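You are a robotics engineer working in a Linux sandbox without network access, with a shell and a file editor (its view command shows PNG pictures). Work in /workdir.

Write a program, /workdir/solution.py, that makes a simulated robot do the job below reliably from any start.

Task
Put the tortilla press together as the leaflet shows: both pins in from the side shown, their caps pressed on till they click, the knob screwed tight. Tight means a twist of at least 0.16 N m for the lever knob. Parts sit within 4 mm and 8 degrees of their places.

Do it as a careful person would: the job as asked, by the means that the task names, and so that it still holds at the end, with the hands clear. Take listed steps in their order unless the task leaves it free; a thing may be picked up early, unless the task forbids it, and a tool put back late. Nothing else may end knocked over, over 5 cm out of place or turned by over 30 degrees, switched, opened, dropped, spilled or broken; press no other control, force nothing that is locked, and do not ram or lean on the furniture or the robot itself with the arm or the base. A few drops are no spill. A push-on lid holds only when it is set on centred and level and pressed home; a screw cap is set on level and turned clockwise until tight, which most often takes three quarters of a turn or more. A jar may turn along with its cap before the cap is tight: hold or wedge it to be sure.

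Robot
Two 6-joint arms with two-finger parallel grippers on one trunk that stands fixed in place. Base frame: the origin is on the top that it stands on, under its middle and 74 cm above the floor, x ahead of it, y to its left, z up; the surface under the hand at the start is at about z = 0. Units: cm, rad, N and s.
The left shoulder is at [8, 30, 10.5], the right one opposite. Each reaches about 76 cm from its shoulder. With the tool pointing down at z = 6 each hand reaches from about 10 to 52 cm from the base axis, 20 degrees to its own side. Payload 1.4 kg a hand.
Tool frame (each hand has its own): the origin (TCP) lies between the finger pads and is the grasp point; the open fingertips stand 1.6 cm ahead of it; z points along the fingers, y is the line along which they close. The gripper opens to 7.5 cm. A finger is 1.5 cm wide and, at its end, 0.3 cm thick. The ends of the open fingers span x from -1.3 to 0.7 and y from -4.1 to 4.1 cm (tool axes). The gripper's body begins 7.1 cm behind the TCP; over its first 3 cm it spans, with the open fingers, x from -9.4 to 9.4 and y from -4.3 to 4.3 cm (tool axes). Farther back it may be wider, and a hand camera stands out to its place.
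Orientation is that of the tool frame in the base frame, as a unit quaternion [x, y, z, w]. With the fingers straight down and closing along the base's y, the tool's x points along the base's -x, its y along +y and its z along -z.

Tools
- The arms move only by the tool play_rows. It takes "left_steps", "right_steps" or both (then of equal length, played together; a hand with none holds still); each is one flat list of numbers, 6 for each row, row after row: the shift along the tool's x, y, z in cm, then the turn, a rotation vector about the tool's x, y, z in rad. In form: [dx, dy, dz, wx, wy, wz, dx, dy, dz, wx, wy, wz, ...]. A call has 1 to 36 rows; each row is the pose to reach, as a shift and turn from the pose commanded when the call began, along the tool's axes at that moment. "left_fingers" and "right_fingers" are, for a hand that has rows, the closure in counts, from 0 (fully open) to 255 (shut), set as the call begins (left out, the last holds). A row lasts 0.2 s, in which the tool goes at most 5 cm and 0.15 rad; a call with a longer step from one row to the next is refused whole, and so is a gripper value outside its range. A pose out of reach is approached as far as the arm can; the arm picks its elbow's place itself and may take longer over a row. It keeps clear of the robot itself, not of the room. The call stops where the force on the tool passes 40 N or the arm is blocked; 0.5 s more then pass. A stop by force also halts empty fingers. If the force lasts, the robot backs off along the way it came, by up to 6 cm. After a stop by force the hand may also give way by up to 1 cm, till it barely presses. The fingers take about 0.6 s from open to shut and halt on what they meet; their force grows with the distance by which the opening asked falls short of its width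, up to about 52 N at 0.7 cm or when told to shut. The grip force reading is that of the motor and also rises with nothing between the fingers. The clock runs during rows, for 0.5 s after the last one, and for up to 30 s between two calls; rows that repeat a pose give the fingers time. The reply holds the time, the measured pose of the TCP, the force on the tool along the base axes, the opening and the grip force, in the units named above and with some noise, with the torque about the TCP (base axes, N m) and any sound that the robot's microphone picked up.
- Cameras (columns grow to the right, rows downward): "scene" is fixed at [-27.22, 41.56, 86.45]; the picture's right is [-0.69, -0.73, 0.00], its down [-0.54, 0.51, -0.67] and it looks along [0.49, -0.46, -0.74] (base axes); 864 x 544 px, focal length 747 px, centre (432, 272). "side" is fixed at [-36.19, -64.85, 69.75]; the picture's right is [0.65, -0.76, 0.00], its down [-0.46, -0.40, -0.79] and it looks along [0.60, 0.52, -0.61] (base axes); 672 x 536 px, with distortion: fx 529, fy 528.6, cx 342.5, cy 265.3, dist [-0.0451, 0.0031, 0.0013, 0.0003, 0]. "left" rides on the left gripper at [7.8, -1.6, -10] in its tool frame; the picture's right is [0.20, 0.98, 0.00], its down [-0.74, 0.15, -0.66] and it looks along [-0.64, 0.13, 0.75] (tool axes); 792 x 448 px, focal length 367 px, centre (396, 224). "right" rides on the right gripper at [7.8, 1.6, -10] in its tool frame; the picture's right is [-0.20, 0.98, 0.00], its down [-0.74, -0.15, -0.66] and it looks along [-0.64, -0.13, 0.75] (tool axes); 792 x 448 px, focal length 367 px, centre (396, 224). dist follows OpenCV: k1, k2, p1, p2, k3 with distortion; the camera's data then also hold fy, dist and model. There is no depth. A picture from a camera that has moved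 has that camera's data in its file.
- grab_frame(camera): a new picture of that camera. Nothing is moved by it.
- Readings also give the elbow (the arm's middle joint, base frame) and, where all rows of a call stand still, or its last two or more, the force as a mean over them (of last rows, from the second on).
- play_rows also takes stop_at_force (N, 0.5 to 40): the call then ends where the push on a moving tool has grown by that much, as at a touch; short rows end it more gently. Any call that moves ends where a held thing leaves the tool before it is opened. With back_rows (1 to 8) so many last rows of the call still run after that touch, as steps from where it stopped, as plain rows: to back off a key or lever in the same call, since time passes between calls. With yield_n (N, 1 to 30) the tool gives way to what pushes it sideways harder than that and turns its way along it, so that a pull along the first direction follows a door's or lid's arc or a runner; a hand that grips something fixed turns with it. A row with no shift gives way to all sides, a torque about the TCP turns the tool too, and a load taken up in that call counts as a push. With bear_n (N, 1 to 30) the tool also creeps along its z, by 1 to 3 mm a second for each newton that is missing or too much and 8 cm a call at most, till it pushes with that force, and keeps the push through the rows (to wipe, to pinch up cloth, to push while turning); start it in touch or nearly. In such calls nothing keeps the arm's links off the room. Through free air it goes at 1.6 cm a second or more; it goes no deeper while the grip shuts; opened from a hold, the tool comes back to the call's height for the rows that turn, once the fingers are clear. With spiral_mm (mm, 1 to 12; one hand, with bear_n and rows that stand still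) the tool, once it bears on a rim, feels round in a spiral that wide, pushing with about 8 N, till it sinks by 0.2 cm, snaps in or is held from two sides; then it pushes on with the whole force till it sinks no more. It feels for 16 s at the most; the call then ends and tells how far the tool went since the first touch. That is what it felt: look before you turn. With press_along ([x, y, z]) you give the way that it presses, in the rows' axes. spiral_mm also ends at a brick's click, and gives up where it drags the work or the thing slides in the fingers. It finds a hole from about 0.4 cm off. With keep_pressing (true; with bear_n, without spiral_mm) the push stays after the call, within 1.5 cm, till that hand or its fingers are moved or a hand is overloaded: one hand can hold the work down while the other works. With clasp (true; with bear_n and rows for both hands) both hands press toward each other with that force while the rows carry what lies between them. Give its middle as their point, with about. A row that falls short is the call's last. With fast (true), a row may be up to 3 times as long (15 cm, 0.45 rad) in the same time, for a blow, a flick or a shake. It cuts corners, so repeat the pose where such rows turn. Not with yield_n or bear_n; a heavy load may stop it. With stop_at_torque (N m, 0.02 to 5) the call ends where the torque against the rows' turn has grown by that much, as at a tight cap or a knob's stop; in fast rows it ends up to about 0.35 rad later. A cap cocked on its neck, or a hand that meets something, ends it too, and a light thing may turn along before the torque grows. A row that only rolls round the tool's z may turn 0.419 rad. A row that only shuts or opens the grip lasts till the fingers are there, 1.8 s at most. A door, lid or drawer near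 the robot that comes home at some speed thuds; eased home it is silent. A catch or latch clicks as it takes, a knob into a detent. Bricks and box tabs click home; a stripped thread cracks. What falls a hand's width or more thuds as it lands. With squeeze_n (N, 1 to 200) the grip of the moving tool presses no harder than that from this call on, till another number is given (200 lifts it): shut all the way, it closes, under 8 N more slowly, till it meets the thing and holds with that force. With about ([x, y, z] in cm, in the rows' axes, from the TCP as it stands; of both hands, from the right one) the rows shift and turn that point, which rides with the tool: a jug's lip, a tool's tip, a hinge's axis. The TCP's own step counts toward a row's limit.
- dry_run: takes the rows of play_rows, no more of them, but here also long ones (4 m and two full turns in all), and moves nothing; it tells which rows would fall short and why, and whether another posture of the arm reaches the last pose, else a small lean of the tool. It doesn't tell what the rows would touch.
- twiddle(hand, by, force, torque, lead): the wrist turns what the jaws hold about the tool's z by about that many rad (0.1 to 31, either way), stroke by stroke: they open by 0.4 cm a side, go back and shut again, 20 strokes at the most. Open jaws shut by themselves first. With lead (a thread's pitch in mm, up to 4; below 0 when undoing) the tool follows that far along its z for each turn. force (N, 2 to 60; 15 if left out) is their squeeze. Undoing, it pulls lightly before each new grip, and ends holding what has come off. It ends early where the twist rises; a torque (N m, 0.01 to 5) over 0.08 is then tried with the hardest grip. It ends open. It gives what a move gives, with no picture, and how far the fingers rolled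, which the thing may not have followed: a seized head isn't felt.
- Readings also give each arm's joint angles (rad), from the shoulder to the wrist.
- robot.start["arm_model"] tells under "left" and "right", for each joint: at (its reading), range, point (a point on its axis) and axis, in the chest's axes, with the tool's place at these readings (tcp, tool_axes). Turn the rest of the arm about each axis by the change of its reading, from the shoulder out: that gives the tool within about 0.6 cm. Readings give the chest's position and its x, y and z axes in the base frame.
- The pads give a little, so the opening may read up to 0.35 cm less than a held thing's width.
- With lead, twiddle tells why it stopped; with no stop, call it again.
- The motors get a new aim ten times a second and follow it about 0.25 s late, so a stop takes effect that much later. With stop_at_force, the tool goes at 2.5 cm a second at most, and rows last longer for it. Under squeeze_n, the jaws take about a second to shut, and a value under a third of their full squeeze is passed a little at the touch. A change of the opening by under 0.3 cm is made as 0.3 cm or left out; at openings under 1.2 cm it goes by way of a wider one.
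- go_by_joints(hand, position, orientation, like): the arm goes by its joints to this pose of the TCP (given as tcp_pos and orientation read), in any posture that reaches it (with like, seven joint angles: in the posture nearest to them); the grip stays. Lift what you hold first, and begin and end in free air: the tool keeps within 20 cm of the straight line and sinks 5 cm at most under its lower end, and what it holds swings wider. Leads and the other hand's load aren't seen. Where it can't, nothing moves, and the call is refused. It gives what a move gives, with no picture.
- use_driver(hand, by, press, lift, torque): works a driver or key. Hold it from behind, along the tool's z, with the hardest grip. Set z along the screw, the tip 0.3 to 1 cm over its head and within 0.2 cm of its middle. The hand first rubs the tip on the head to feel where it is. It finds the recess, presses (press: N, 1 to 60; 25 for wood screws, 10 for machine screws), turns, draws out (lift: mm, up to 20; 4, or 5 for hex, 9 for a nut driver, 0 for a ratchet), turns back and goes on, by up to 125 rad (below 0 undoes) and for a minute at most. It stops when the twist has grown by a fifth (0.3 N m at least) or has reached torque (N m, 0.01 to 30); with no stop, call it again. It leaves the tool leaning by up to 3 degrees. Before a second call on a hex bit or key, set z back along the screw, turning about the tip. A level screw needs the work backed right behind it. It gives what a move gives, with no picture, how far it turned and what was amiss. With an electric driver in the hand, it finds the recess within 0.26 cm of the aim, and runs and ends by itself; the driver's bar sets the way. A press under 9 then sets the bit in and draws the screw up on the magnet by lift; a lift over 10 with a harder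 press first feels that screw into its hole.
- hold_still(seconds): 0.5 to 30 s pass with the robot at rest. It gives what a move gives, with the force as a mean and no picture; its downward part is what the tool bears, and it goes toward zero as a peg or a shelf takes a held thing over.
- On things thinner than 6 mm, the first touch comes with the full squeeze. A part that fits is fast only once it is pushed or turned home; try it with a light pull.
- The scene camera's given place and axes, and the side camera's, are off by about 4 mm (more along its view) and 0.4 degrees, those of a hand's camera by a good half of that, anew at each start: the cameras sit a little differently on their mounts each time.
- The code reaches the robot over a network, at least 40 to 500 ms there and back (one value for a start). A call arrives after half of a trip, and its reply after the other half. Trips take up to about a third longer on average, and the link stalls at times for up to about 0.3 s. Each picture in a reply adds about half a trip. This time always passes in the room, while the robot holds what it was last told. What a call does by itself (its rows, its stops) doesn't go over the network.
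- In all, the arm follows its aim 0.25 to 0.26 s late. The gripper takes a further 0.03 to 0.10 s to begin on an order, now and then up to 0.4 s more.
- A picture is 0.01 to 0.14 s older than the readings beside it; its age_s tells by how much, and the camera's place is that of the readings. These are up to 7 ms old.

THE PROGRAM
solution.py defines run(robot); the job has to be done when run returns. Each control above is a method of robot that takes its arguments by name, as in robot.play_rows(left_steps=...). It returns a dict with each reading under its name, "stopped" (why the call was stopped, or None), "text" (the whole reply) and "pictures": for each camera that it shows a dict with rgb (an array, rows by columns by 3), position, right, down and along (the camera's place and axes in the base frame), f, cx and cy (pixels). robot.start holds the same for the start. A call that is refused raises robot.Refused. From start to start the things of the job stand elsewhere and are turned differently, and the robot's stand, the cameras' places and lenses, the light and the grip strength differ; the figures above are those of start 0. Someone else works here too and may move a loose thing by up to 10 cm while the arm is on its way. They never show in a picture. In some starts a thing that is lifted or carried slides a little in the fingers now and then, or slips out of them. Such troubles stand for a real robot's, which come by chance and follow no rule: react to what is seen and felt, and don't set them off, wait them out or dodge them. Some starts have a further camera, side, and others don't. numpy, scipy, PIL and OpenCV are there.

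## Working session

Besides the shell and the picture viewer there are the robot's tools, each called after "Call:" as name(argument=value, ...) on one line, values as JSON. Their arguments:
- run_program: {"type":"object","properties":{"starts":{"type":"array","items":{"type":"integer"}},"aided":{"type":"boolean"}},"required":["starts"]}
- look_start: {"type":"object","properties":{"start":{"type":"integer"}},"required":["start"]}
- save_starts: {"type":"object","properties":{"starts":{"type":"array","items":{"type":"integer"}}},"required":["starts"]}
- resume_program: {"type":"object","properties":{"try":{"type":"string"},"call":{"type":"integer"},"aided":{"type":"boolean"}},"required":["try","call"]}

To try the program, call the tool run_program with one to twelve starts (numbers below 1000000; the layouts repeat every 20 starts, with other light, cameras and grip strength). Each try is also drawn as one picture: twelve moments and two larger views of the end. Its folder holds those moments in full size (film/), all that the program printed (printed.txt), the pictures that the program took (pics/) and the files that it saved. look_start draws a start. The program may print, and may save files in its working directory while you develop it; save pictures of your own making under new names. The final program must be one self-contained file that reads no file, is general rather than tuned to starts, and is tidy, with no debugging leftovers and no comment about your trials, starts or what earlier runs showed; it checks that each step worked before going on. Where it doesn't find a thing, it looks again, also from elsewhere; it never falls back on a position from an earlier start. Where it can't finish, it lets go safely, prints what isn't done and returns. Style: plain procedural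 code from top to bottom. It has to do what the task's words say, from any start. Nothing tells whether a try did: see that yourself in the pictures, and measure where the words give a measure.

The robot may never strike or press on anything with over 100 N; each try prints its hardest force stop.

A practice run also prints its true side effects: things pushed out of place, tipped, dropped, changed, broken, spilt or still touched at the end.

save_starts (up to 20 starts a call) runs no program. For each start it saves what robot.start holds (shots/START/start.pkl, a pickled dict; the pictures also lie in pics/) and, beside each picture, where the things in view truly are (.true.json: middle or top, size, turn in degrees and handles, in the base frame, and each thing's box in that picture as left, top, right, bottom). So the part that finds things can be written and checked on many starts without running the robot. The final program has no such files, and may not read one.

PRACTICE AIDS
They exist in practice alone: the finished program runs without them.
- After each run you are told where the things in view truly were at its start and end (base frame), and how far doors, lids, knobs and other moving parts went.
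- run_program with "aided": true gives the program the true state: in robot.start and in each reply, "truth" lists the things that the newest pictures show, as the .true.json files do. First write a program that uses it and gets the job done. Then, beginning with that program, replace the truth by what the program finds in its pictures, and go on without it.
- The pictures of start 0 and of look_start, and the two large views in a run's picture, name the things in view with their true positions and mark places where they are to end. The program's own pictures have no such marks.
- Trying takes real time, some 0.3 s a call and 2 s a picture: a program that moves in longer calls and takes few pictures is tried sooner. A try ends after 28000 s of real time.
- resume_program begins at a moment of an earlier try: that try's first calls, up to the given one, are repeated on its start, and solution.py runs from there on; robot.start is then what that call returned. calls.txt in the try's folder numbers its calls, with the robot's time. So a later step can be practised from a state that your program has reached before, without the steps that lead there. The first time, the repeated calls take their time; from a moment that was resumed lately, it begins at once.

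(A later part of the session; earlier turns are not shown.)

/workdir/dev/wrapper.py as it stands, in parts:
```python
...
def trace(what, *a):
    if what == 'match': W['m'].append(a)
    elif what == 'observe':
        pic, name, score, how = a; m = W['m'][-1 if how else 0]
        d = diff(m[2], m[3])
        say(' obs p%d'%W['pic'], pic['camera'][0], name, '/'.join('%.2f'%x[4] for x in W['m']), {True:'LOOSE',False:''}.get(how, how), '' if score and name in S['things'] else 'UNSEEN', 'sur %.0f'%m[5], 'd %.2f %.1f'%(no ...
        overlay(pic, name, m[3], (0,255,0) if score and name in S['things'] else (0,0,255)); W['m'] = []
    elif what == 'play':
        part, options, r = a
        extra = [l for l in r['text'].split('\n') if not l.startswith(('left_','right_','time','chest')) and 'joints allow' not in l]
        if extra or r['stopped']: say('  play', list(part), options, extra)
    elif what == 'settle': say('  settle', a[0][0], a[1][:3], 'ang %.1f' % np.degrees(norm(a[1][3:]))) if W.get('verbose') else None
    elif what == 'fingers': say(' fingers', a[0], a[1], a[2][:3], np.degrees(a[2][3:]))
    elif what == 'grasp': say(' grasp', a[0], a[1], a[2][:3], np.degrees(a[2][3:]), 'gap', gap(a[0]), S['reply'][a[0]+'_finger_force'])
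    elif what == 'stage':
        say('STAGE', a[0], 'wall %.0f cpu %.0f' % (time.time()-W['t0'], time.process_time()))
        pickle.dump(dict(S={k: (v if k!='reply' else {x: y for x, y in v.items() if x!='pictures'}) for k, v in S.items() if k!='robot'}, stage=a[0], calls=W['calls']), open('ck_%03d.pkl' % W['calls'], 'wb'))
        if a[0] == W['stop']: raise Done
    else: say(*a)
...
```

```bash
cd /workdir; grep -v settle runs/006_start19/log.txt | cut -c1-260 | head -220
```

```text
1 1s STAGE find the base wall 2 cpu 1
7 7s  fingers right 0.67 [0.37 -0.14 0.08] [-0.06 0.04 -0.10]
7 7s  obs p5 r base 0.67/0.67/0.42/0.39/0.67 new  sur 0 d 0.52 0.6 r 28 err[-0.17 0.25 0.00] yaw 2.6
9 16s  fingers right 0.62 [0.37 -0.15 0.10] [-0.07 0.02 -0.14]
9 16s  obs p6 r base 0.68/0.68   sur 6 d 1.03 0.8 r 29 err[0.18 0.09 0.00] yaw -0.6
11 19s  fingers right 0.68 [0.37 -0.15 0.11] [-0.08 -0.00 -0.15]
11 19s  obs p7 r base 0.63/0.63   sur 2 d 0.04 0.3 r 29 err[0.20 0.04 0.00] yaw -0.0
14 26s  fingers left 0.63 [-0.10 -0.17 0.02] [0.32 0.04 0.01]
14 26s  obs p8 l base 0.68/0.68   sur 4 d 1.16 4.5 r 29 err[0.41 -0.07 0.00] yaw -0.5
16 32s  fingers left 0.68 [-0.10 -0.15 0.03] [0.39 0.03 0.06]
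16 32s  obs p9 l base 0.61/0.61   sur 5 d 0.56 0.5 r 31 err[0.42 -0.17 0.01] yaw -0.5
17 35s STAGE set the base out wall 83 cpu 13
20 42s  obs p10 l base 0.65/0.65   sur 7 d 0.56 0.7 r 24 err[0.33 -0.15 0.00] yaw -0.5
22 45s  obs p11 l base 0.65/0.66   sur 1 d 0.08 0.0 r 23 err[0.29 -0.17 0.00] yaw -0.5
26 54s  grasp left base [0.02 -0.07 -0.11] [0.30 0.10 0.12] gap 5.30 51.10
33 71s  fingers left 0.70 [-0.12 -0.15 0.03] [0.40 0.09 0.03]
33 71s  obs p12 l base 0.62/0.62   sur 2 d 0.39 0.8 r 28 err[0.37 -0.07 -0.00] yaw -0.1
34 73s STAGE fit the plate wall 187 cpu 16
38 78s  fingers left 0.62 [-0.12 -0.15 0.03] [0.42 0.06 0.03]
38 78s  obs p15 l plate 0.52/0.73/0.52/0.48/0.73 new  sur 4 d 0.30 0.9 r 24 err[0.73 -0.37 0.03] yaw -0.4
40 83s  obs p16 l plate 0.78/0.78   sur 0 d 0.06 0.1 r 20 err[0.75 -0.34 0.03] yaw -0.4
42 86s  obs p17 l plate 0.77/0.77   sur 2 d 0.06 0.2 r 17 err[0.76 -0.37 0.02] yaw -0.5
46 95s  grasp left plate [-0.06 0.10 -0.04] [0.18 -0.26 -0.44] gap 1.18 50.90
48 97s  obs p18 l plate 0.77/0.77   sur 0 d 0.07 0.3 r 15 err[0.70 -0.47 0.04] yaw -0.8
52 109s  obs p19 l plate 0.69/0.69   sur 2 d 0.03 0.1 r 15 err[0.17 0.09 0.22] yaw -1.0
52 109s  obs p19 l base 0.00/0.00  UNSEEN sur 0 d 0.00 0.0 r 21 err[0.30 -0.06 0.00] yaw -0.0
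55 118s  obs p20 r base 0.68/0.68   sur 3 d 0.33 0.5 r 26 err[0.28 -0.08 0.02] yaw -0.1
55 118s  obs p20 r plate 0.59/0.59   sur 7 d 0.30 0.7 r 24 err[0.30 0.08 -0.06] yaw -0.8
58 126s  obs p21 r base 0.67/0.67   sur 6 d 0.26 0.4 r 25 err[0.27 -0.10 0.05] yaw 0.1
58 126s  obs p21 r plate 0.63/0.63   sur 2 d 0.09 0.2 r 23 err[0.28 0.01 -0.09] yaw 0.2
65 146s  obs p22 r base 0.68/0.68   sur 0 d 0.03 0.1 r 25 err[0.29 -0.12 0.05] yaw 0.2
65 146s  obs p22 r plate 0.64/0.64   sur 3 d 0.03 0.3 r 23 err[0.34 -0.05 -0.09] yaw -0.1
65 146s knuckle [0.21 -0.15 1.88]
72 165s  obs p23 r base 0.69/0.69   sur 0 d 0.02 0.0 r 25 err[0.29 -0.12 0.05] yaw 0.1
72 165s  obs p23 r plate 0.62/0.62   sur 2 d 0.10 0.1 r 24 err[0.26 -0.02 -0.08] yaw 0.1
72 165s knuckle [0.46 0.05 1.30]
80 186s  obs p24 r base 0.68/0.68   sur 1 d 0.16 0.1 r 23 err[0.38 -0.13 0.05] yaw 0.1
80 186s  obs p24 r plate 0.65/0.65   sur 4 d 0.36 1.4 r 23 err[0.47 0.06 -0.17] yaw -1.0
80 186s seated [0.06 0.05 -0.25]
81 188s STAGE fit the first pin wall 461 cpu 32
86 197s  fingers right 0.64 [0.38 -0.15 0.10] [-0.10 -0.01 -0.17]
86 197s  obs p27 r pin 1 0.62/0.67/0.62/0.51/0.67 new  sur 2 d 0.22 1.5 r 22 err[-0.18 -0.31 -0.06]
88 202s  obs p28 r pin 1 0.73/0.73   sur 6 d 0.45 0.5 r 20 err[-0.03 -0.50 -0.07]
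90 204s  obs p29 r pin 1 0.75/0.75   sur 0 d 0.08 0.3 r 18 err[-0.02 -0.52 -0.07]
94 213s  grasp right pin 1 [0.02 0.03 0.09] [0.18 1.18 -0.06] gap 1.64 50.70
96 215s  obs p30 r pin 1 0.71/0.71   sur 2 d 0.16 1.8 r 16 err[0.08 -0.45 -0.02]
99 223s  obs p31 r base 0.65/0.65   sur 2 d 0.14 0.4 r 26 err[0.38 -0.10 0.06] yaw 0.2
99 223s  obs p31 r pin 1 0.59/0.60   sur 0 d 0.05 0.1 r 16 err[0.27 -0.16 0.34]
101 226s  obs p32 l base 0.64/0.63   sur 2 d 0.12 0.4 r 23 err[0.43 -0.13 0.06] yaw 0.1
101 226s  obs p32 l pin 1 0.49/0.50   sur 8 d 0.11 0.2 r 22 err[0.22 -0.02 0.35]
101 226s tip [0.18 -1.24 -0.21]
103 230s  obs p33 l base 0.65/0.65   sur 1 d 0.21 0.2 r 28 err[0.48 -0.18 0.06] yaw -0.1
103 230s  obs p33 l pin 1 0.42/0.46   sur 4 d 0.14 0.3 r 24 err[0.26 -0.02 0.30]
103 230s tip [0.18 -1.21 -0.25]
107 246s feel [0.00 0.00] [-0.14 0.26 -0.03]
111 260s feel [0.00 0.13] [-0.07 0.81 -0.01]
112 265s push 0.50 [-0.17 2.10 0.03] [0.60 0.13 0.31]
113 270s push 0.50 [-0.22 3.31 0.03] [0.54 0.03 0.32]
114 271s   play ['right'] {} ['right hand out of reach, approached as far as the arm can: row 4 (row 4: the arm would meet the other arm; short by 0.3 cm and 0.0 rad)']
115 273s push 0.50 [-0.24 3.85 0.04] [0.21 0.17 0.33]
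116 274s   play ['right'] {} ['right hand out of reach, approached as far as the arm can: row 1 (row 1: the arm would meet the other arm; short by 0.4 cm and 0.0 rad)']
117 275s push 2.00 [-0.24 3.86 0.04] [0.21 0.17 0.33]
118 276s   play ['right'] {} ['right hand out of reach, approached as far as the arm can: row 1 (row 1: the arm would meet the other arm; short by 0.3 cm and 0.0 rad)']
119 277s push 3.50 [-0.24 3.86 0.04] [0.21 0.17 0.33]
120 278s   play ['right'] {} ['right hand out of reach, approached as far as the arm can: row 1 (row 1: the arm would meet the other arm; short by 0.4 cm and 0.017 rad)']
121 279s push 5.00 [-0.23 3.87 0.04] [0.21 0.17 0.33]
122 281s   play ['right'] {} ['right hand out of reach, approached as far as the arm can: row 2 (row 2: the arm would meet the other arm; short by 0.7 cm and 0.017 rad)']
123 282s push 6.50 [-0.23 3.88 0.04] [0.21 0.17 0.33]
124 283s   play ['right'] {} ['right hand out of reach, approached as far as the arm can: row 1 (row 1: the arm would meet the other arm; short by 0.4 cm and 0.017 rad)']
125 284s push 8.00 [-0.23 3.89 0.05] [0.21 0.17 0.33]
127 285s  obs p34 l base 0.61/0.61   sur 1 d 0.02 0.1 r 28 err[0.49 -0.20 0.06] yaw -0.1
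127 285s  obs p34 l pin 1 0.48/0.47   sur 0 d 0.06 0.1 r 21 err[0.20 0.09 0.30]
127 285s in [-0.20 3.93 0.09]
130 290s   play ['right'] {} ['right hand out of reach, approached as far as the arm can: row 1 (row 1: the arm would meet the other arm; short by 1.0 cm and 0.0 rad)']
132 292s   play ['right'] {'right_fingers': 255} ['right hand out of reach, approached as far as the arm can: row 2 (row 2: the arm would meet the other arm; short by 4.3 cm and 0.0 rad)']
133 294s TROUBLE the right hand was stopped on its way
136 297s  obs p35 r pin 1 0.50/0.50   sur 2 d 0.38 0.3 r 19 err[0.39 -0.21 0.35]
138 300s  obs p36 r pin 1 0.46/0.46   sur 0 d 0.09 0.2 r 17 err[0.38 -0.25 0.38]
143 311s  grasp right pin 1 [-0.05 0.01 -0.10] [-0.57 0.06 0.47] gap 1.64 51.10
145 313s  obs p37 r pin 1 0.28/0.38 LOOSE  sur 2 d 0.07 12.3 r 17 err[0.26 -0.37 0.27]
151 328s  obs p38 r base 0.26/0.31  UNSEEN sur 15 d 0.73 1.3 r 27 err[1.10 3.58 0.06] yaw -8.1
151 328s  obs p38 r pin 1 0.34/0.36 LOOSE  sur 0 d 0.04 1.7 r 17 err[0.48 -0.31 0.07]
153 332s  obs p39 l base 0.11/0.21  UNSEEN sur 2 d 0.29 0.5 r 23 err[1.10 3.58 0.06] yaw -8.1
153 332s  obs p39 l pin 1 0.30/0.34  UNSEEN sur 1 d 0.15 0.7 r 23 err[0.34 -0.21 0.13]
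153 332s tip [-0.38 -1.35 -0.02]
155 336s  obs p40 l base 0.13/0.29  UNSEEN sur 4 d 0.46 0.6 r 28 err[1.10 3.58 0.06] yaw -8.1
155 336s  obs p40 l pin 1 0.48/0.58 LOOSE  sur 5 d 0.80 11.2 r 20 err[0.36 -0.09 -1.06]
155 336s tip [-0.37 -1.15 -2.02]
162 361s feel [0.00 0.00] [-0.21 0.47 -0.23]
164 367s push 0.50 [-0.35 1.08 -0.25] [-0.89 0.73 -0.54]
165 372s push 0.50 [-0.39 1.55 -0.36] [-1.26 0.89 -0.65]
166 376s push 0.50 [-0.42 1.95 -0.37] [-1.34 0.90 -0.47]
167 381s push 0.50 [-0.42 2.29 -0.39] [-1.35 1.09 -0.57]
168 386s push 2.00 [-0.41 2.54 -0.41] [-1.61 1.23 -0.78]
170 392s push 0.50 [-0.29 3.04 -0.22] [-1.12 1.10 -0.91]
171 396s push 2.00 [-0.31 3.12 -0.49] [-2.05 1.21 -1.12]
173 402s push 0.50 [-0.18 3.55 -0.25] [-1.43 0.97 -1.11]
174 407s push 2.00 [-0.18 3.63 -0.46] [-2.04 0.93 -1.37]
176 413s push 0.50 [-0.07 3.95 -0.29] [-1.60 0.71 -1.45]
177 418s push 2.00 [-0.10 3.97 -0.48] [-2.38 0.89 -1.30]
179 423s push 0.50 [0.03 4.28 -0.19] [-1.42 0.54 -1.42]
180 428s push 2.00 [-0.06 4.34 -0.49] [-2.29 0.65 -1.37]
182 434s push 0.50 [0.05 4.67 -0.22] [-1.63 0.67 -1.37]
184 440s push 2.00 [0.16 4.60 -0.35] [-2.18 0.24 -1.42]
186 446s push 3.50 [0.18 4.87 -0.07] [-1.51 0.11 -1.47]
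188 452s push 2.00 [0.42 5.35 0.31] [-0.38 -0.11 -1.47]
190 453s  obs p41 l base 0.19/0.50 LOOSE  sur 16 d 1.17 1.5 r 28 err[0.67 0.52 -0.20] yaw 2.9
190 453s  obs p41 l pin 1 0.35/0.36  UNSEEN sur 10 d 0.67 0.7 r 19 err[0.37 0.18 -0.24]
190 453s in [-0.18 6.01 -0.08]
193 459s   play ['right'] {} ['right hand out of reach, approached as far as the arm can: row 6 (row 6: the arm would meet the other arm; short by 1.1 cm and 0.0 rad)']
199 477s home [-0.13 -0.03 -0.09 0.00 0.01 -0.00]
203 482s  obs p42 l base 0.45/0.63 LOOSE  sur 6 d 1.16 3.4 r 23 err[0.33 -0.14 0.09] yaw -0.1
203 482s  obs p42 l pin 1 0.49/0.51   sur 3 d 0.07 0.2 r 18 err[0.26 -0.09 0.35]
203 482s pin [0.03 6.68 -0.01]
204 485s STAGE fit the first cap wall 1221 cpu 48
209 492s  fingers left 0.66 [-0.11 -0.15 0.02] [0.44 0.04 0.05]
209 492s  obs p45 l cap 1 0.60/0.60/0.58/0.63/0.63 new  sur 0 d 0.02 0.7 r 21 err[0.70 0.02 -0.05]
211 497s  obs p46 l cap 1 0.68/0.68   sur 2 d 0.15 2.6 r 16 err[0.68 0.11 -0.03]
213 500s  obs p47 l cap 1 0.71/0.72   sur 4 d 0.13 0.6 r 15 err[0.76 0.18 -0.04]
220 516s  grasp left cap 1 [-0.02 0.22 -0.13] [-0.21 0.72 0.35] gap 1.67 51.20
222 518s  obs p48 l cap 1 0.63/0.64   sur 1 d 0.18 1.1 r 14 err[0.86 0.25 -0.08]
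225 524s  obs p49 l base 0.60/0.60   sur 6 d 0.27 0.5 r 23 err[0.56 -0.24 0.05] yaw -0.5
225 524s  obs p49 l cap 1 0.51/0.48  UNSEEN sur 0 d 0.02 0.5 r 14 err[0.59 0.02 0.28]
227 529s  obs p50 r base 0.63/0.63   sur 7 d 0.49 0.8 r 22 err[0.47 -0.15 0.01] yaw -0.5
227 529s  obs p50 r pin 1 0.43/0.45   sur 0 d 0.02 0.1 r 19 err[0.39 -0.01 0.24]
227 529s  obs p50 r cap 1 0.69/0.71   sur 6 d 0.24 1.2 r 22 err[0.49 -0.09 0.23]
227 529s cap [0.00 0.71 0.12 -0.02 -0.00 0.01]
229 534s  obs p51 r base 0.63/0.63   sur 3 d 0.15 0.3 r 28 err[0.44 -0.09 -0.00] yaw -0.7
229 534s  obs p51 r pin 1 0.49/0.52   sur 1 d 0.05 0.1 r 20 err[0.36 0.08 0.18]
229 534s  obs p51 r cap 1 0.72/0.74   sur 2 d 0.05 0.3 r 23 err[0.47 -0.01 0.18]
229 534s cap [-0.01 0.72 0.10 -0.02 -0.00 0.01]
233 548s home [0.05 0.16 0.25 0.01 -0.00 0.00]
241 572s cap [-0.12 -0.32 -0.02 0.02 -0.00 0.01]
242 573s press 3 [-0.00 -1.18 0.18 -0.03 -0.00 -0.00] [-0.05 0.11 0.16 0.00 -0.00 0.00] [0.5, 0.7, -1.2] [1.5, -2.7, 1.9]
243 574s press 6 [-0.17 -1.38 0.11 -0.02 0.01 -0.00] [0.00 0.15 0.26 0.01 -0.00 0.00] [-2.0, 8.3, -2.0] [-2.1, -4.5, -1.0]
244 576s press 10 [-0.24 -1.55 0.16 -0.02 0.01 0.00] [0.00 0.19 0.31 0.01 -0.00 0.01] [-1.1, 13.1, -0.9] [-0.6, -9.5, 0.7]
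245 577s   play ['left', 'right'] {} ['heard: snap']
245 577s press 14 [-0.30 -1.77 0.20 -0.02 0.01 -0.00] [0.01 0.21 0.35 0.02 -0.01 0.01] [-0.3, 13.0, 1.8] [-0.5, -12.8, -1.2]
246 579s press 18 [-0.35 -1.88 0.30 -0.02 0.01 0.00] [0.02 0.24 0.39 0.02 -0.01 0.01] [-3.2, 23.1, -4.4] [-0.9, -17.3, 0.1]
247 581s press 22 [-0.36 -2.06 0.33 -0.02 0.02 0.00] [0.05 0.25 0.40 0.02 -0.00 0.01] [-3.7, 27.9, -2.5] [-2.5, -19.6, -0.2]
248 582s   play ['left', 'right'] {} ['stops so far: 1', 'stopped in row 4 (left hand): the arm was blocked; the commanded pose is now the measured one']
249 582s   play ['hold_still'] {'seconds': 0.5} ['stops so far: 1']
249 584s press 26 [-0.17 -0.97 0.18 0.03 0.00 0.00] [0.08 -0.03 -0.10 -0.00 -0.01 -0.00] [0.7, 1.3, 1.4] [1.2, -1.2, 0.2]
251 585s   play ['left', 'right'] {} ['stops so far: 1']
252 586s   play ['right'] {} ['stops so far: 1']
253 587s   play ['left'] {} ['stops so far: 1']
254 589s   play ['left'] {'left_fingers': 150} ['stops so far: 1']
255 590s   play ['left'] {} ['stops so far: 1']
256 594s   play ['left'] {'left_fingers': 211} ['stops so far: 1']
257 594s  obs p53 l base 0.58/0.61   sur 20 d 0.55 1.0 r 20 err[0.53 -0.48 0.01] yaw -0.1
257 594s  obs p53 l pin 1 0.35/0.43 LOOSE  sur 0 d 0.15 1.0 r 17 err[0.41 -0.48 0.20]
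257 594s  obs p53 l cap 1 0.69/0.70   sur 4 d 0.39 0.9 r 15 err[0.58 -0.43 0.36]
257 594s cap depth 1.37 [-0.19 6.53 -0.02]
258 594s   play ['hold_still'] {'seconds': 0.5} ['stops so far: 1']
258 597s STAGE fit the lever wall 1347 cpu 59
259 602s   play ['left'] {} ['stops so far: 1']
262 606s   play ['right'] {'right_fingers': 0} ['stops so far: 1']
263 606s  fingers right 0.64 [0.38 -0.14 0.10] [-0.04 -0.02 -0.16]
263 606s  obs p56 r lever 0.81/0.81/0.79/0.45/0.81 new  sur 4 d 0.43 1.2 r 25 err[0.14 -0.37 -0.05] yaw -1.2
264 612s   play ['right'] {'right_fingers': 119} ['stops so far: 1']
265 612s  obs p57 r lever 0.77/0.78   sur 3 d 0.18 0.4 r 18 err[0.06 -0.23 -0.04] yaw -1.1
266 615s   play ['right'] {'stop_at_force': 12} ['stops so far: 1']
267 615s  obs p58 r lever 0.75/0.76   sur 4 d 0.09 0.6 r 16 err[0.03 -0.15 -0.03] yaw -1.2
268 618s   play ['right'] {'stop_at_force': 12} ['stops so far: 1']
269 620s   play ['right'] {} ['stops so far: 1']
270 622s   play ['right'] {'right_fingers': 190} ['stops so far: 1']
271 624s   play ['right'] {'right_fingers': 255} ['stops so far: 1']
271 624s  grasp right lever [-0.02 0.21 -0.27] [-0.14 -0.48 -0.14] gap 1.36 51.00
272 626s   play ['right'] {} ['stops so far: 1']
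273 626s  obs p59 r lever 0.72/0.80 LOOSE  sur 1 d 0.29 1.5 r 14 err[-0.03 -0.23 -0.08] yaw -1.1
274 630s   play ['right'] {} ['stops so far: 1']
275 633s   play ['right'] {} ['stops so far: 1']
276 636s   play ['right'] {} ['stops so far: 1']
277 636s  obs p60 r lever 0.50/0.47   sur 0 d 0.07 0.2 r 14 err[0.04 0.01 -0.04] yaw -0.9
277 636s  obs p60 r base 0.49/0.72 LOOSE  sur 13 d 0.82 0.8 r 20 err[0.14 -0.20 0.14] yaw -0.1
278 642s   play ['left'] {'left_fingers': 211} ['stops so far: 1']
279 642s  obs p61 l base 0.65/0.65   sur 6 d 0.48 1.0 r 30 err[0.37 -0.16 0.13] yaw -0.7
279 642s  obs p61 l lever 0.55/0.68 LOOSE  sur 3 d 0.46 1.5 r 28 err[0.53 -0.02 0.12] yaw -1.7
280 647s   play ['right'] {} ['stops so far: 1']
281 657s   play ['left'] {'left_fingers': 211} ['stops so far: 1']
282 660s   play ['left'] {'left_fingers': 211} ['stops so far: 1']
283 660s  obs p62 l base 0.64/0.64   sur 9 d 0.37 0.7 r 28 err[0.45 -0.29 0.12] yaw -0.8
283 660s  obs p62 l lever 0.60/0.60   sur 6 d 0.17 0.6 r 25 err[0.61 -0.16 0.08] yaw -1.5
284 666s   play ['right'] {} ['stops so far: 1']
285 669s   play ['right'] {} ['stops so far: 1']
286 674s   play ['right'] {} ['stops so far: 1']
287 675s   play ['right'] {} ['stops so far: 1']
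288 675s  obs p63 l base 0.59/0.59   sur 1 d 0.01 0.1 r 28 err[0.48 -0.26 0.13] yaw -0.9
288 675s  obs p63 l lever 0.59/0.60   sur 2 d 0.10 0.2 r 25 err[0.56 -0.19 0.11] yaw -0.9
288 675s knuckle [-0.41 -0.02 1.31]
289 682s   play ['right'] {} ['stops so far: 1']
290 686s   play ['right'] {} ['stops so far: 1']
291 690s   play ['right'] {} ['stops so far: 1']
292 691s   play ['right'] {} ['stops so far: 1']
293 693s   play ['right'] {'right_fingers': 139} ['stops so far: 1']
294 694s   play ['right'] {} ['stops so far: 1']
295 698s   play ['left'] {'left_fingers': 211} ['stops so far: 1']
296 698s  obs p64 l base 0.64/0.64   sur 1 d 0.12 0.2 r 24 err[0.46 -0.27 0.13] yaw -0.9
296 698s  obs p64 l lever 0.69/0.69   sur 0 d 0.14 0.3 r 21 err[0.57 -0.21 0.16] yaw -1.7
296 698s seated [0.01 0.05 -0.07]
297 698s   play ['hold_still'] {'seconds': 0.5} ['stops so far: 1']
297 701s STAGE fit the second pin wall 1470 cpu 81
298 706s   play ['left'] {} ['stops so far: 1']
299 707s   play ['left'] {} ['stops so far: 1']
302 712s   play ['right'] {'right_fingers': 0} ['stops so far: 1']
303 712s  fingers right 0.66 [0.38 -0.15 0.10] [-0.08 -0.02 -0.18]
303 712s  obs p67 r pin 2 0.68/0.68/0.54/0.50/0.68 new  sur 4 d 0.11 3.7 r 20 err[-0.31 -0.67 -0.07]
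304 717s   play ['right'] {'right_fingers': 109} ['stops so far: 1']
305 717s  obs p68 r pin 2 0.75/0.75   sur 11 d 0.62 2.1 r 19 err[-0.07 -0.95 -0.07]
306 720s   play ['right'] {'stop_at_force': 12} ['stops so far: 1']
307 720s  obs p69 r pin 2 0.73/0.73   sur 0 d 0.05 0.1 r 17 err[-0.05 -0.96 -0.07]
308 723s   play ['right'] {'stop_at_force': 12} ['stops so far: 1']
309 726s   play ['right'] {} ['stops so far: 1']
310 729s   play ['right'] {} ['stops so far: 1']
311 732s   play ['right'] {} ['stops so far: 1']
312 734s   play ['right'] {'right_fingers': 180} ['stops so far: 1']
313 735s   play ['right'] {'right_fingers': 255} ['stops so far: 1']
313 735s  grasp right pin 2 [-0.03 -0.04 0.04] [0.07 1.54 -0.06] gap 1.64 51.50
314 737s   play ['right'] {} ['stops so far: 1']
315 737s  obs p70 r pin 2 0.72/0.72   sur 2 d 0.21 1.8 r 16 err[0.09 -0.96 -0.05]
```

```bash
cd /workdir; ls runs/006_start19 runs/006_start19/film; cat runs/006_start19/printed.txt | head -40
```

```text
runs/006_start19:
calls.txt
ck_001.pkl
ck_017.pkl
ck_034.pkl
ck_081.pkl
ck_204.pkl
ck_258.pkl
ck_297.pkl
ck_356.pkl
ck_409.pkl
ck_445.pkl
film
film.png
log.txt
ov
pics
printed.txt
solution.py
st

runs/006_start19/film:
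00_0s.png
01_41s.png
02_83s.png
03_139s.png
04_191s.png
05_270s.png
06_376s.png
07_513s.png
08_674s.png
09_827s.png
10_938s.png
11_1076s.png
Trouble (fit the first pin): the right hand was stopped on its way
Trouble (fit the knob): the knob slipped out of the right hand
Trouble (fit the knob): the knob cannot be gripped where it lies
Trouble (fit the knob): the knob cannot be gripped where it lies
Not done: fit the knob
```

```bash
cd /workdir; sed -i "s/'time','chest'))/'time','chest','stops so far'))/" dev/wrapper.py; grep -v settle runs/006_start19/log.txt | grep -v "\['stops so far: [0-9]*'\]$" | cut -c1-330 | awk '$1>=315'
```

```text
315 737s  obs p70 r pin 2 0.72/0.72   sur 2 d 0.21 1.8 r 16 err[0.09 -0.96 -0.05]
318 744s  obs p71 r base 0.67/0.68   sur 3 d 0.26 0.2 r 24 err[0.57 -0.30 0.11] yaw -0.7
318 744s  obs p71 r pin 2 0.66/0.66   sur 1 d 0.08 0.2 r 16 err[0.38 -0.63 0.07]
320 750s  obs p72 l base 0.56/0.56   sur 1 d 0.16 0.2 r 26 err[0.58 -0.35 0.11] yaw -0.7
320 750s  obs p72 l pin 2 0.45/0.56 LOOSE  sur 1 d 0.40 0.2 r 23 err[0.36 -0.77 -0.29]
320 750s tip [-0.07 -1.44 -0.30]
322 755s  obs p73 l base 0.58/0.58   sur 1 d 0.09 0.3 r 18 err[0.58 -0.35 0.10] yaw -0.7
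322 755s  obs p73 l pin 2 0.46/0.46   sur 3 d 0.18 0.8 r 24 err[0.37 -0.62 -0.16]
322 755s tip [-0.06 -1.30 -0.10]
327 772s feel [0.00 0.00] [-0.02 0.84 -0.09]
328 774s   play ['right'] {} ['right hand out of reach, approached as far as the arm can: row 4 (row 4: the arm would meet the other arm; short by 0.4 cm and 0.0 rad)', 'stops so far: 1']
329 775s push 0.50 [-0.09 1.46 -0.06] [0.05 0.14 0.07]
330 776s   play ['right'] {} ['right hand out of reach, approached as far as the arm can: row 1 (row 1: the arm would meet the other arm; short by 0.4 cm and 0.0 rad)', 'stops so far: 1']
331 778s push 2.00 [-0.09 1.46 -0.06] [0.05 0.14 0.07]
332 779s   play ['right'] {} ['right hand out of reach, approached as far as the arm can: row 1 (row 1: the arm would meet the other arm; short by 0.4 cm and 0.0 rad)', 'stops so far: 1']
333 780s push 3.50 [-0.09 1.47 -0.06] [0.05 0.14 0.07]
334 781s   play ['right'] {} ['right hand out of reach, approached as far as the arm can: row 1 (row 1: the arm would meet the other arm; short by 0.4 cm and 0.017 rad)', 'stops so far: 1']
335 782s push 5.00 [-0.09 1.48 -0.06] [0.05 0.14 0.07]
336 783s   play ['right'] {} ['right hand out of reach, approached as far as the arm can: row 1 (row 1: the arm would meet the other arm; short by 0.4 cm and 0.017 rad)', 'stops so far: 1']
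337 784s push 6.50 [-0.09 1.48 -0.06] [0.05 0.14 0.07]
338 785s   play ['right'] {} ['right hand out of reach, approached as far as the arm can: row 1 (row 1: the arm would meet the other arm; short by 0.4 cm and 0.017 rad)', 'stops so far: 1']
339 787s push 8.00 [-0.09 1.49 -0.07] [0.05 0.14 0.07]
341 788s  obs p74 l base 0.60/0.61   sur 1 d 0.05 0.1 r 18 err[0.56 -0.35 0.10] yaw -0.8
341 788s  obs p74 l pin 2 0.56/0.56   sur 0 d 0.03 0.3 r 23 err[0.41 -0.52 -0.08]
341 788s in [-0.07 1.51 -0.04]
344 792s   play ['right'] {} ['right hand out of reach, approached as far as the arm can: row 1 (row 1: the arm would meet the other arm; short by 1.1 cm and 0.0 rad)', 'stops so far: 1']
351 816s home [-0.15 0.47 0.33 0.02 -0.00 0.01]
355 822s  obs p75 l base 0.66/0.64   sur 1 d 0.06 0.3 r 23 err[0.56 -0.33 0.09] yaw -0.7
355 822s  obs p75 l pin 2 0.25/0.33  UNSEEN sur 14 d 1.11 0.1 r 17 err[0.63 4.67 0.35]
355 822s pin [-0.00 6.68 0.00]
356 824s STAGE fit the second cap wall 1619 cpu 95
361 831s  fingers left 0.65 [-0.12 -0.16 0.00] [0.39 0.07 0.03]
361 831s  obs p78 l cap 2 0.70/0.69/0.64/0.58/0.70 new  sur 2 d 1.39 1.3 r 20 err[1.07 0.08 -0.03]
363 836s  obs p79 l cap 2 0.69/0.69   sur 2 d 0.26 0.7 r 17 err[1.00 -0.02 -0.02]
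365 839s  obs p80 l cap 2 0.71/0.72   sur 3 d 0.20 0.6 r 15 err[1.05 -0.06 -0.02]
369 847s  grasp left cap 2 [-0.06 0.10 -0.04] [-0.01 1.14 -0.30] gap 1.67 50.80
371 849s  obs p81 l cap 2 0.71/0.72   sur 1 d 0.10 1.2 r 14 err[1.16 -0.19 0.07]
376 863s  obs p82 l base 0.56/0.56   sur 2 d 0.27 0.3 r 23 err[0.55 -0.29 0.09] yaw -0.7
376 863s  obs p82 l cap 2 0.62/0.62   sur 0 d 0.03 0.4 r 14 err[0.73 -0.11 0.10]
378 868s  obs p83 r base 0.59/0.59   sur 17 d 0.57 0.3 r 27 err[0.53 -0.13 0.06] yaw -0.8
378 868s  obs p83 r pin 2 0.30/0.38 LOOSE  sur 4 d 1.45 3.2 r 20 err[-0.11 5.99 0.33]
378 868s  obs p83 r cap 2 0.37/0.41 LOOSE  sur 1 d 0.33 2.8 r 22 err[0.63 -0.30 -0.01]
378 868s cap [-0.12 0.46 0.06 0.04 -0.00 -0.00]
380 874s  obs p84 r base 0.65/0.65   sur 1 d 0.14 0.2 r 16 err[0.54 -0.13 0.05] yaw -0.8
380 874s  obs p84 r pin 2 0.17/0.31  UNSEEN sur 0 d 0.04 0.1 r 17 err[-0.10 5.99 0.32]
380 874s  obs p84 r cap 2 0.48/0.48   sur 0 d 0.02 0.3 r 20 err[0.63 -0.29 -0.01]
380 874s cap [-0.13 0.48 0.07 0.04 -0.00 -0.00]
384 888s home [-0.12 0.47 0.27 0.02 -0.00 0.01]
390 907s cap [0.07 -0.90 0.09 -0.00 -0.00 -0.00]
391 908s press 3 [0.14 -1.38 0.30 -0.02 -0.01 -0.01] [-0.10 0.53 0.46 0.02 -0.01 0.02] [-0.7, 3.5, -0.8] [-0.8, -0.9, -0.5]
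392 909s press 6 [0.11 -1.73 0.42 -0.03 -0.01 -0.01] [-0.20 1.20 0.84 0.05 -0.02 0.03] [-1.4, 7.2, -1.3] [-0.2, -1.0, -1.2]
393 911s press 10 [0.42 -3.97 0.96 -0.08 -0.04 -0.04] [-0.40 2.07 1.52 0.09 -0.02 0.05] [-0.7, 6.6, -0.5] [-1.6, 1.1, 0.4]
394 913s press 14 [0.51 -6.05 1.51 -0.09 -0.04 -0.04] [-0.58 2.51 2.16 0.12 -0.02 0.06] [6.3, 7.0, 2.6] [-1.3, -3.0, 2.3]
395 914s press 18 [0.58 -6.87 1.35 -0.07 -0.03 -0.02] [-0.39 1.97 2.04 0.11 -0.01 0.05] [-2.7, 23.2, -1.3] [0.0, -11.7, 0.4]
396 915s   play ['left', 'right'] {} ['left hand out of reach, approached as far as the arm can: row 1 (row 1: the arm would meet the other arm; short by 0.7 cm and 0.017 rad)', 'stops so far: 1']
397 917s press 22 [0.60 -6.85 1.34 -0.07 -0.03 -0.02] [-0.40 1.98 2.05 0.11 -0.01 0.05] [0.5, 21.3, -1.1] [-1.0, -12.3, -0.4]
398 918s   play ['left', 'right'] {} ['stops so far: 2', 'stopped in row 1 (left hand): the arm was blocked (hand on the other arm); the commanded pose is now the measured one']
399 919s press 26 [0.74 -6.27 1.06 -0.04 -0.03 -0.02] [-0.38 1.62 1.65 0.09 -0.01 0.04] [1.2, 0.4, 1.2] [0.0, -0.7, -0.1]
408 933s  obs p86 l base 0.14/0.41  UNSEEN sur 4 d 0.29 0.5 r 23 err[0.04 1.77 0.05] yaw 17.2
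408 933s  obs p86 l pin 2 0.24/0.29  UNSEEN sur 4 d 0.41 0.7 r 17 err[1.80 10.79 0.32]
408 933s  obs p86 l cap 2 0.19/0.44  UNSEEN sur 0 d 0.14 0.1 r 16 err[-0.32 -3.91 6.59]
408 933s cap depth 6.31 [-0.53 7.77 0.03]
409 935s STAGE fit the knob wall 1773 cpu 106
414 944s  fingers right 0.67 [0.37 -0.14 0.08] [-0.03 -0.01 -0.19]
414 944s  obs p89 r knob 0.49/0.49/0.19/0.49 new  sur 0 d 0.14 0.1 r 18 err[0.07 -0.36 0.02]
416 948s  obs p90 r knob 0.56/0.56   sur 2 d 0.18 1.4 r 18 err[-0.04 -0.38 0.03]
418 950s  obs p91 r knob 0.57/0.56   sur 2 d 0.12 0.7 r 16 err[-0.08 -0.36 0.05]
423 962s  grasp right knob [0.03 -0.03 0.03] [-0.07 -0.09 -1.05] gap 3.41 51.00
425 964s  obs p92 r knob 0.60/0.60   sur 1 d 0.04 1.2 r 14 err[-0.09 -0.37 0.11]
428 972s  obs p93 r knob 0.52/0.53   sur 1 d 0.08 0.2 r 14 err[0.65 0.07 0.04]
428 972s  obs p93 r base 0.15/0.37  UNSEEN sur 5 d 0.26 0.9 r 26 err[-0.07 1.76 0.03] yaw 18.2
428 972s  obs p93 r lever 0.16/0.26  UNSEEN sur 6 d 0.57 1.6 r 23 err[0.03 1.32 0.07] yaw 18.4
430 977s  obs p94 l base 0.13/0.24  UNSEEN sur 1 d 0.13 0.3 r 25 err[-0.07 1.76 0.03] yaw 18.2
430 977s  obs p94 l lever 0.19/0.41  UNSEEN sur 1 d 0.17 0.5 r 23 err[0.03 1.32 0.07] yaw 18.4
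430 977s  obs p94 l knob 0.67/0.67   sur 0 d 0.12 0.1 r 20 err[0.60 0.21 0.04]
430 977s knob [0.13 0.11 1.96]
433 989s  obs p95 l base 0.17/0.28  UNSEEN sur 1 d 0.20 0.2 r 42 err[-0.07 1.76 0.03] yaw 18.2
433 989s  obs p95 l lever 0.22/0.29  UNSEEN sur 21 d 1.05 2.5 r 39 err[0.03 1.32 0.07] yaw 18.4
433 989s  obs p95 l knob 0.23/0.28  UNSEEN sur 0 d 0.14 0.2 r 28 err[0.61 0.21 0.04]
433 989s knob [0.14 0.11 1.96]
439 1011s knob [-0.04 -0.06 0.54]
440 1011s  obs p96 l lever 0.30/0.32  UNSEEN sur 1 d 0.30 0.6 r 39 err[0.03 1.32 0.07] yaw 18.4
440 1011s  obs p96 l knob 0.53/0.55  UNSEEN sur 4 d 0.63 0.9 r 29 err[0.51 0.16 0.12]
441 1011s   play ['twiddle'] {'hand': 'right', 'by': 12, 'torque': 0.28, 'lead': 1} ['stops so far: 2', 'fingers rolled: 1.92', 'strokes: 2', 'stopped: the grip shut on nothing']
441 1062s knob [0.51 -0.41 -0.11] 0.00 [1.07 0.09 1.80 1.25 1.56 1.61]
443 1063s TROUBLE the knob slipped out of the right hand
444 1066s TROUBLE the knob cannot be gripped where it lies
444 1066s TROUBLE the knob cannot be gripped where it lies
445 1076s STAGE end wall 1950 cpu 126
```

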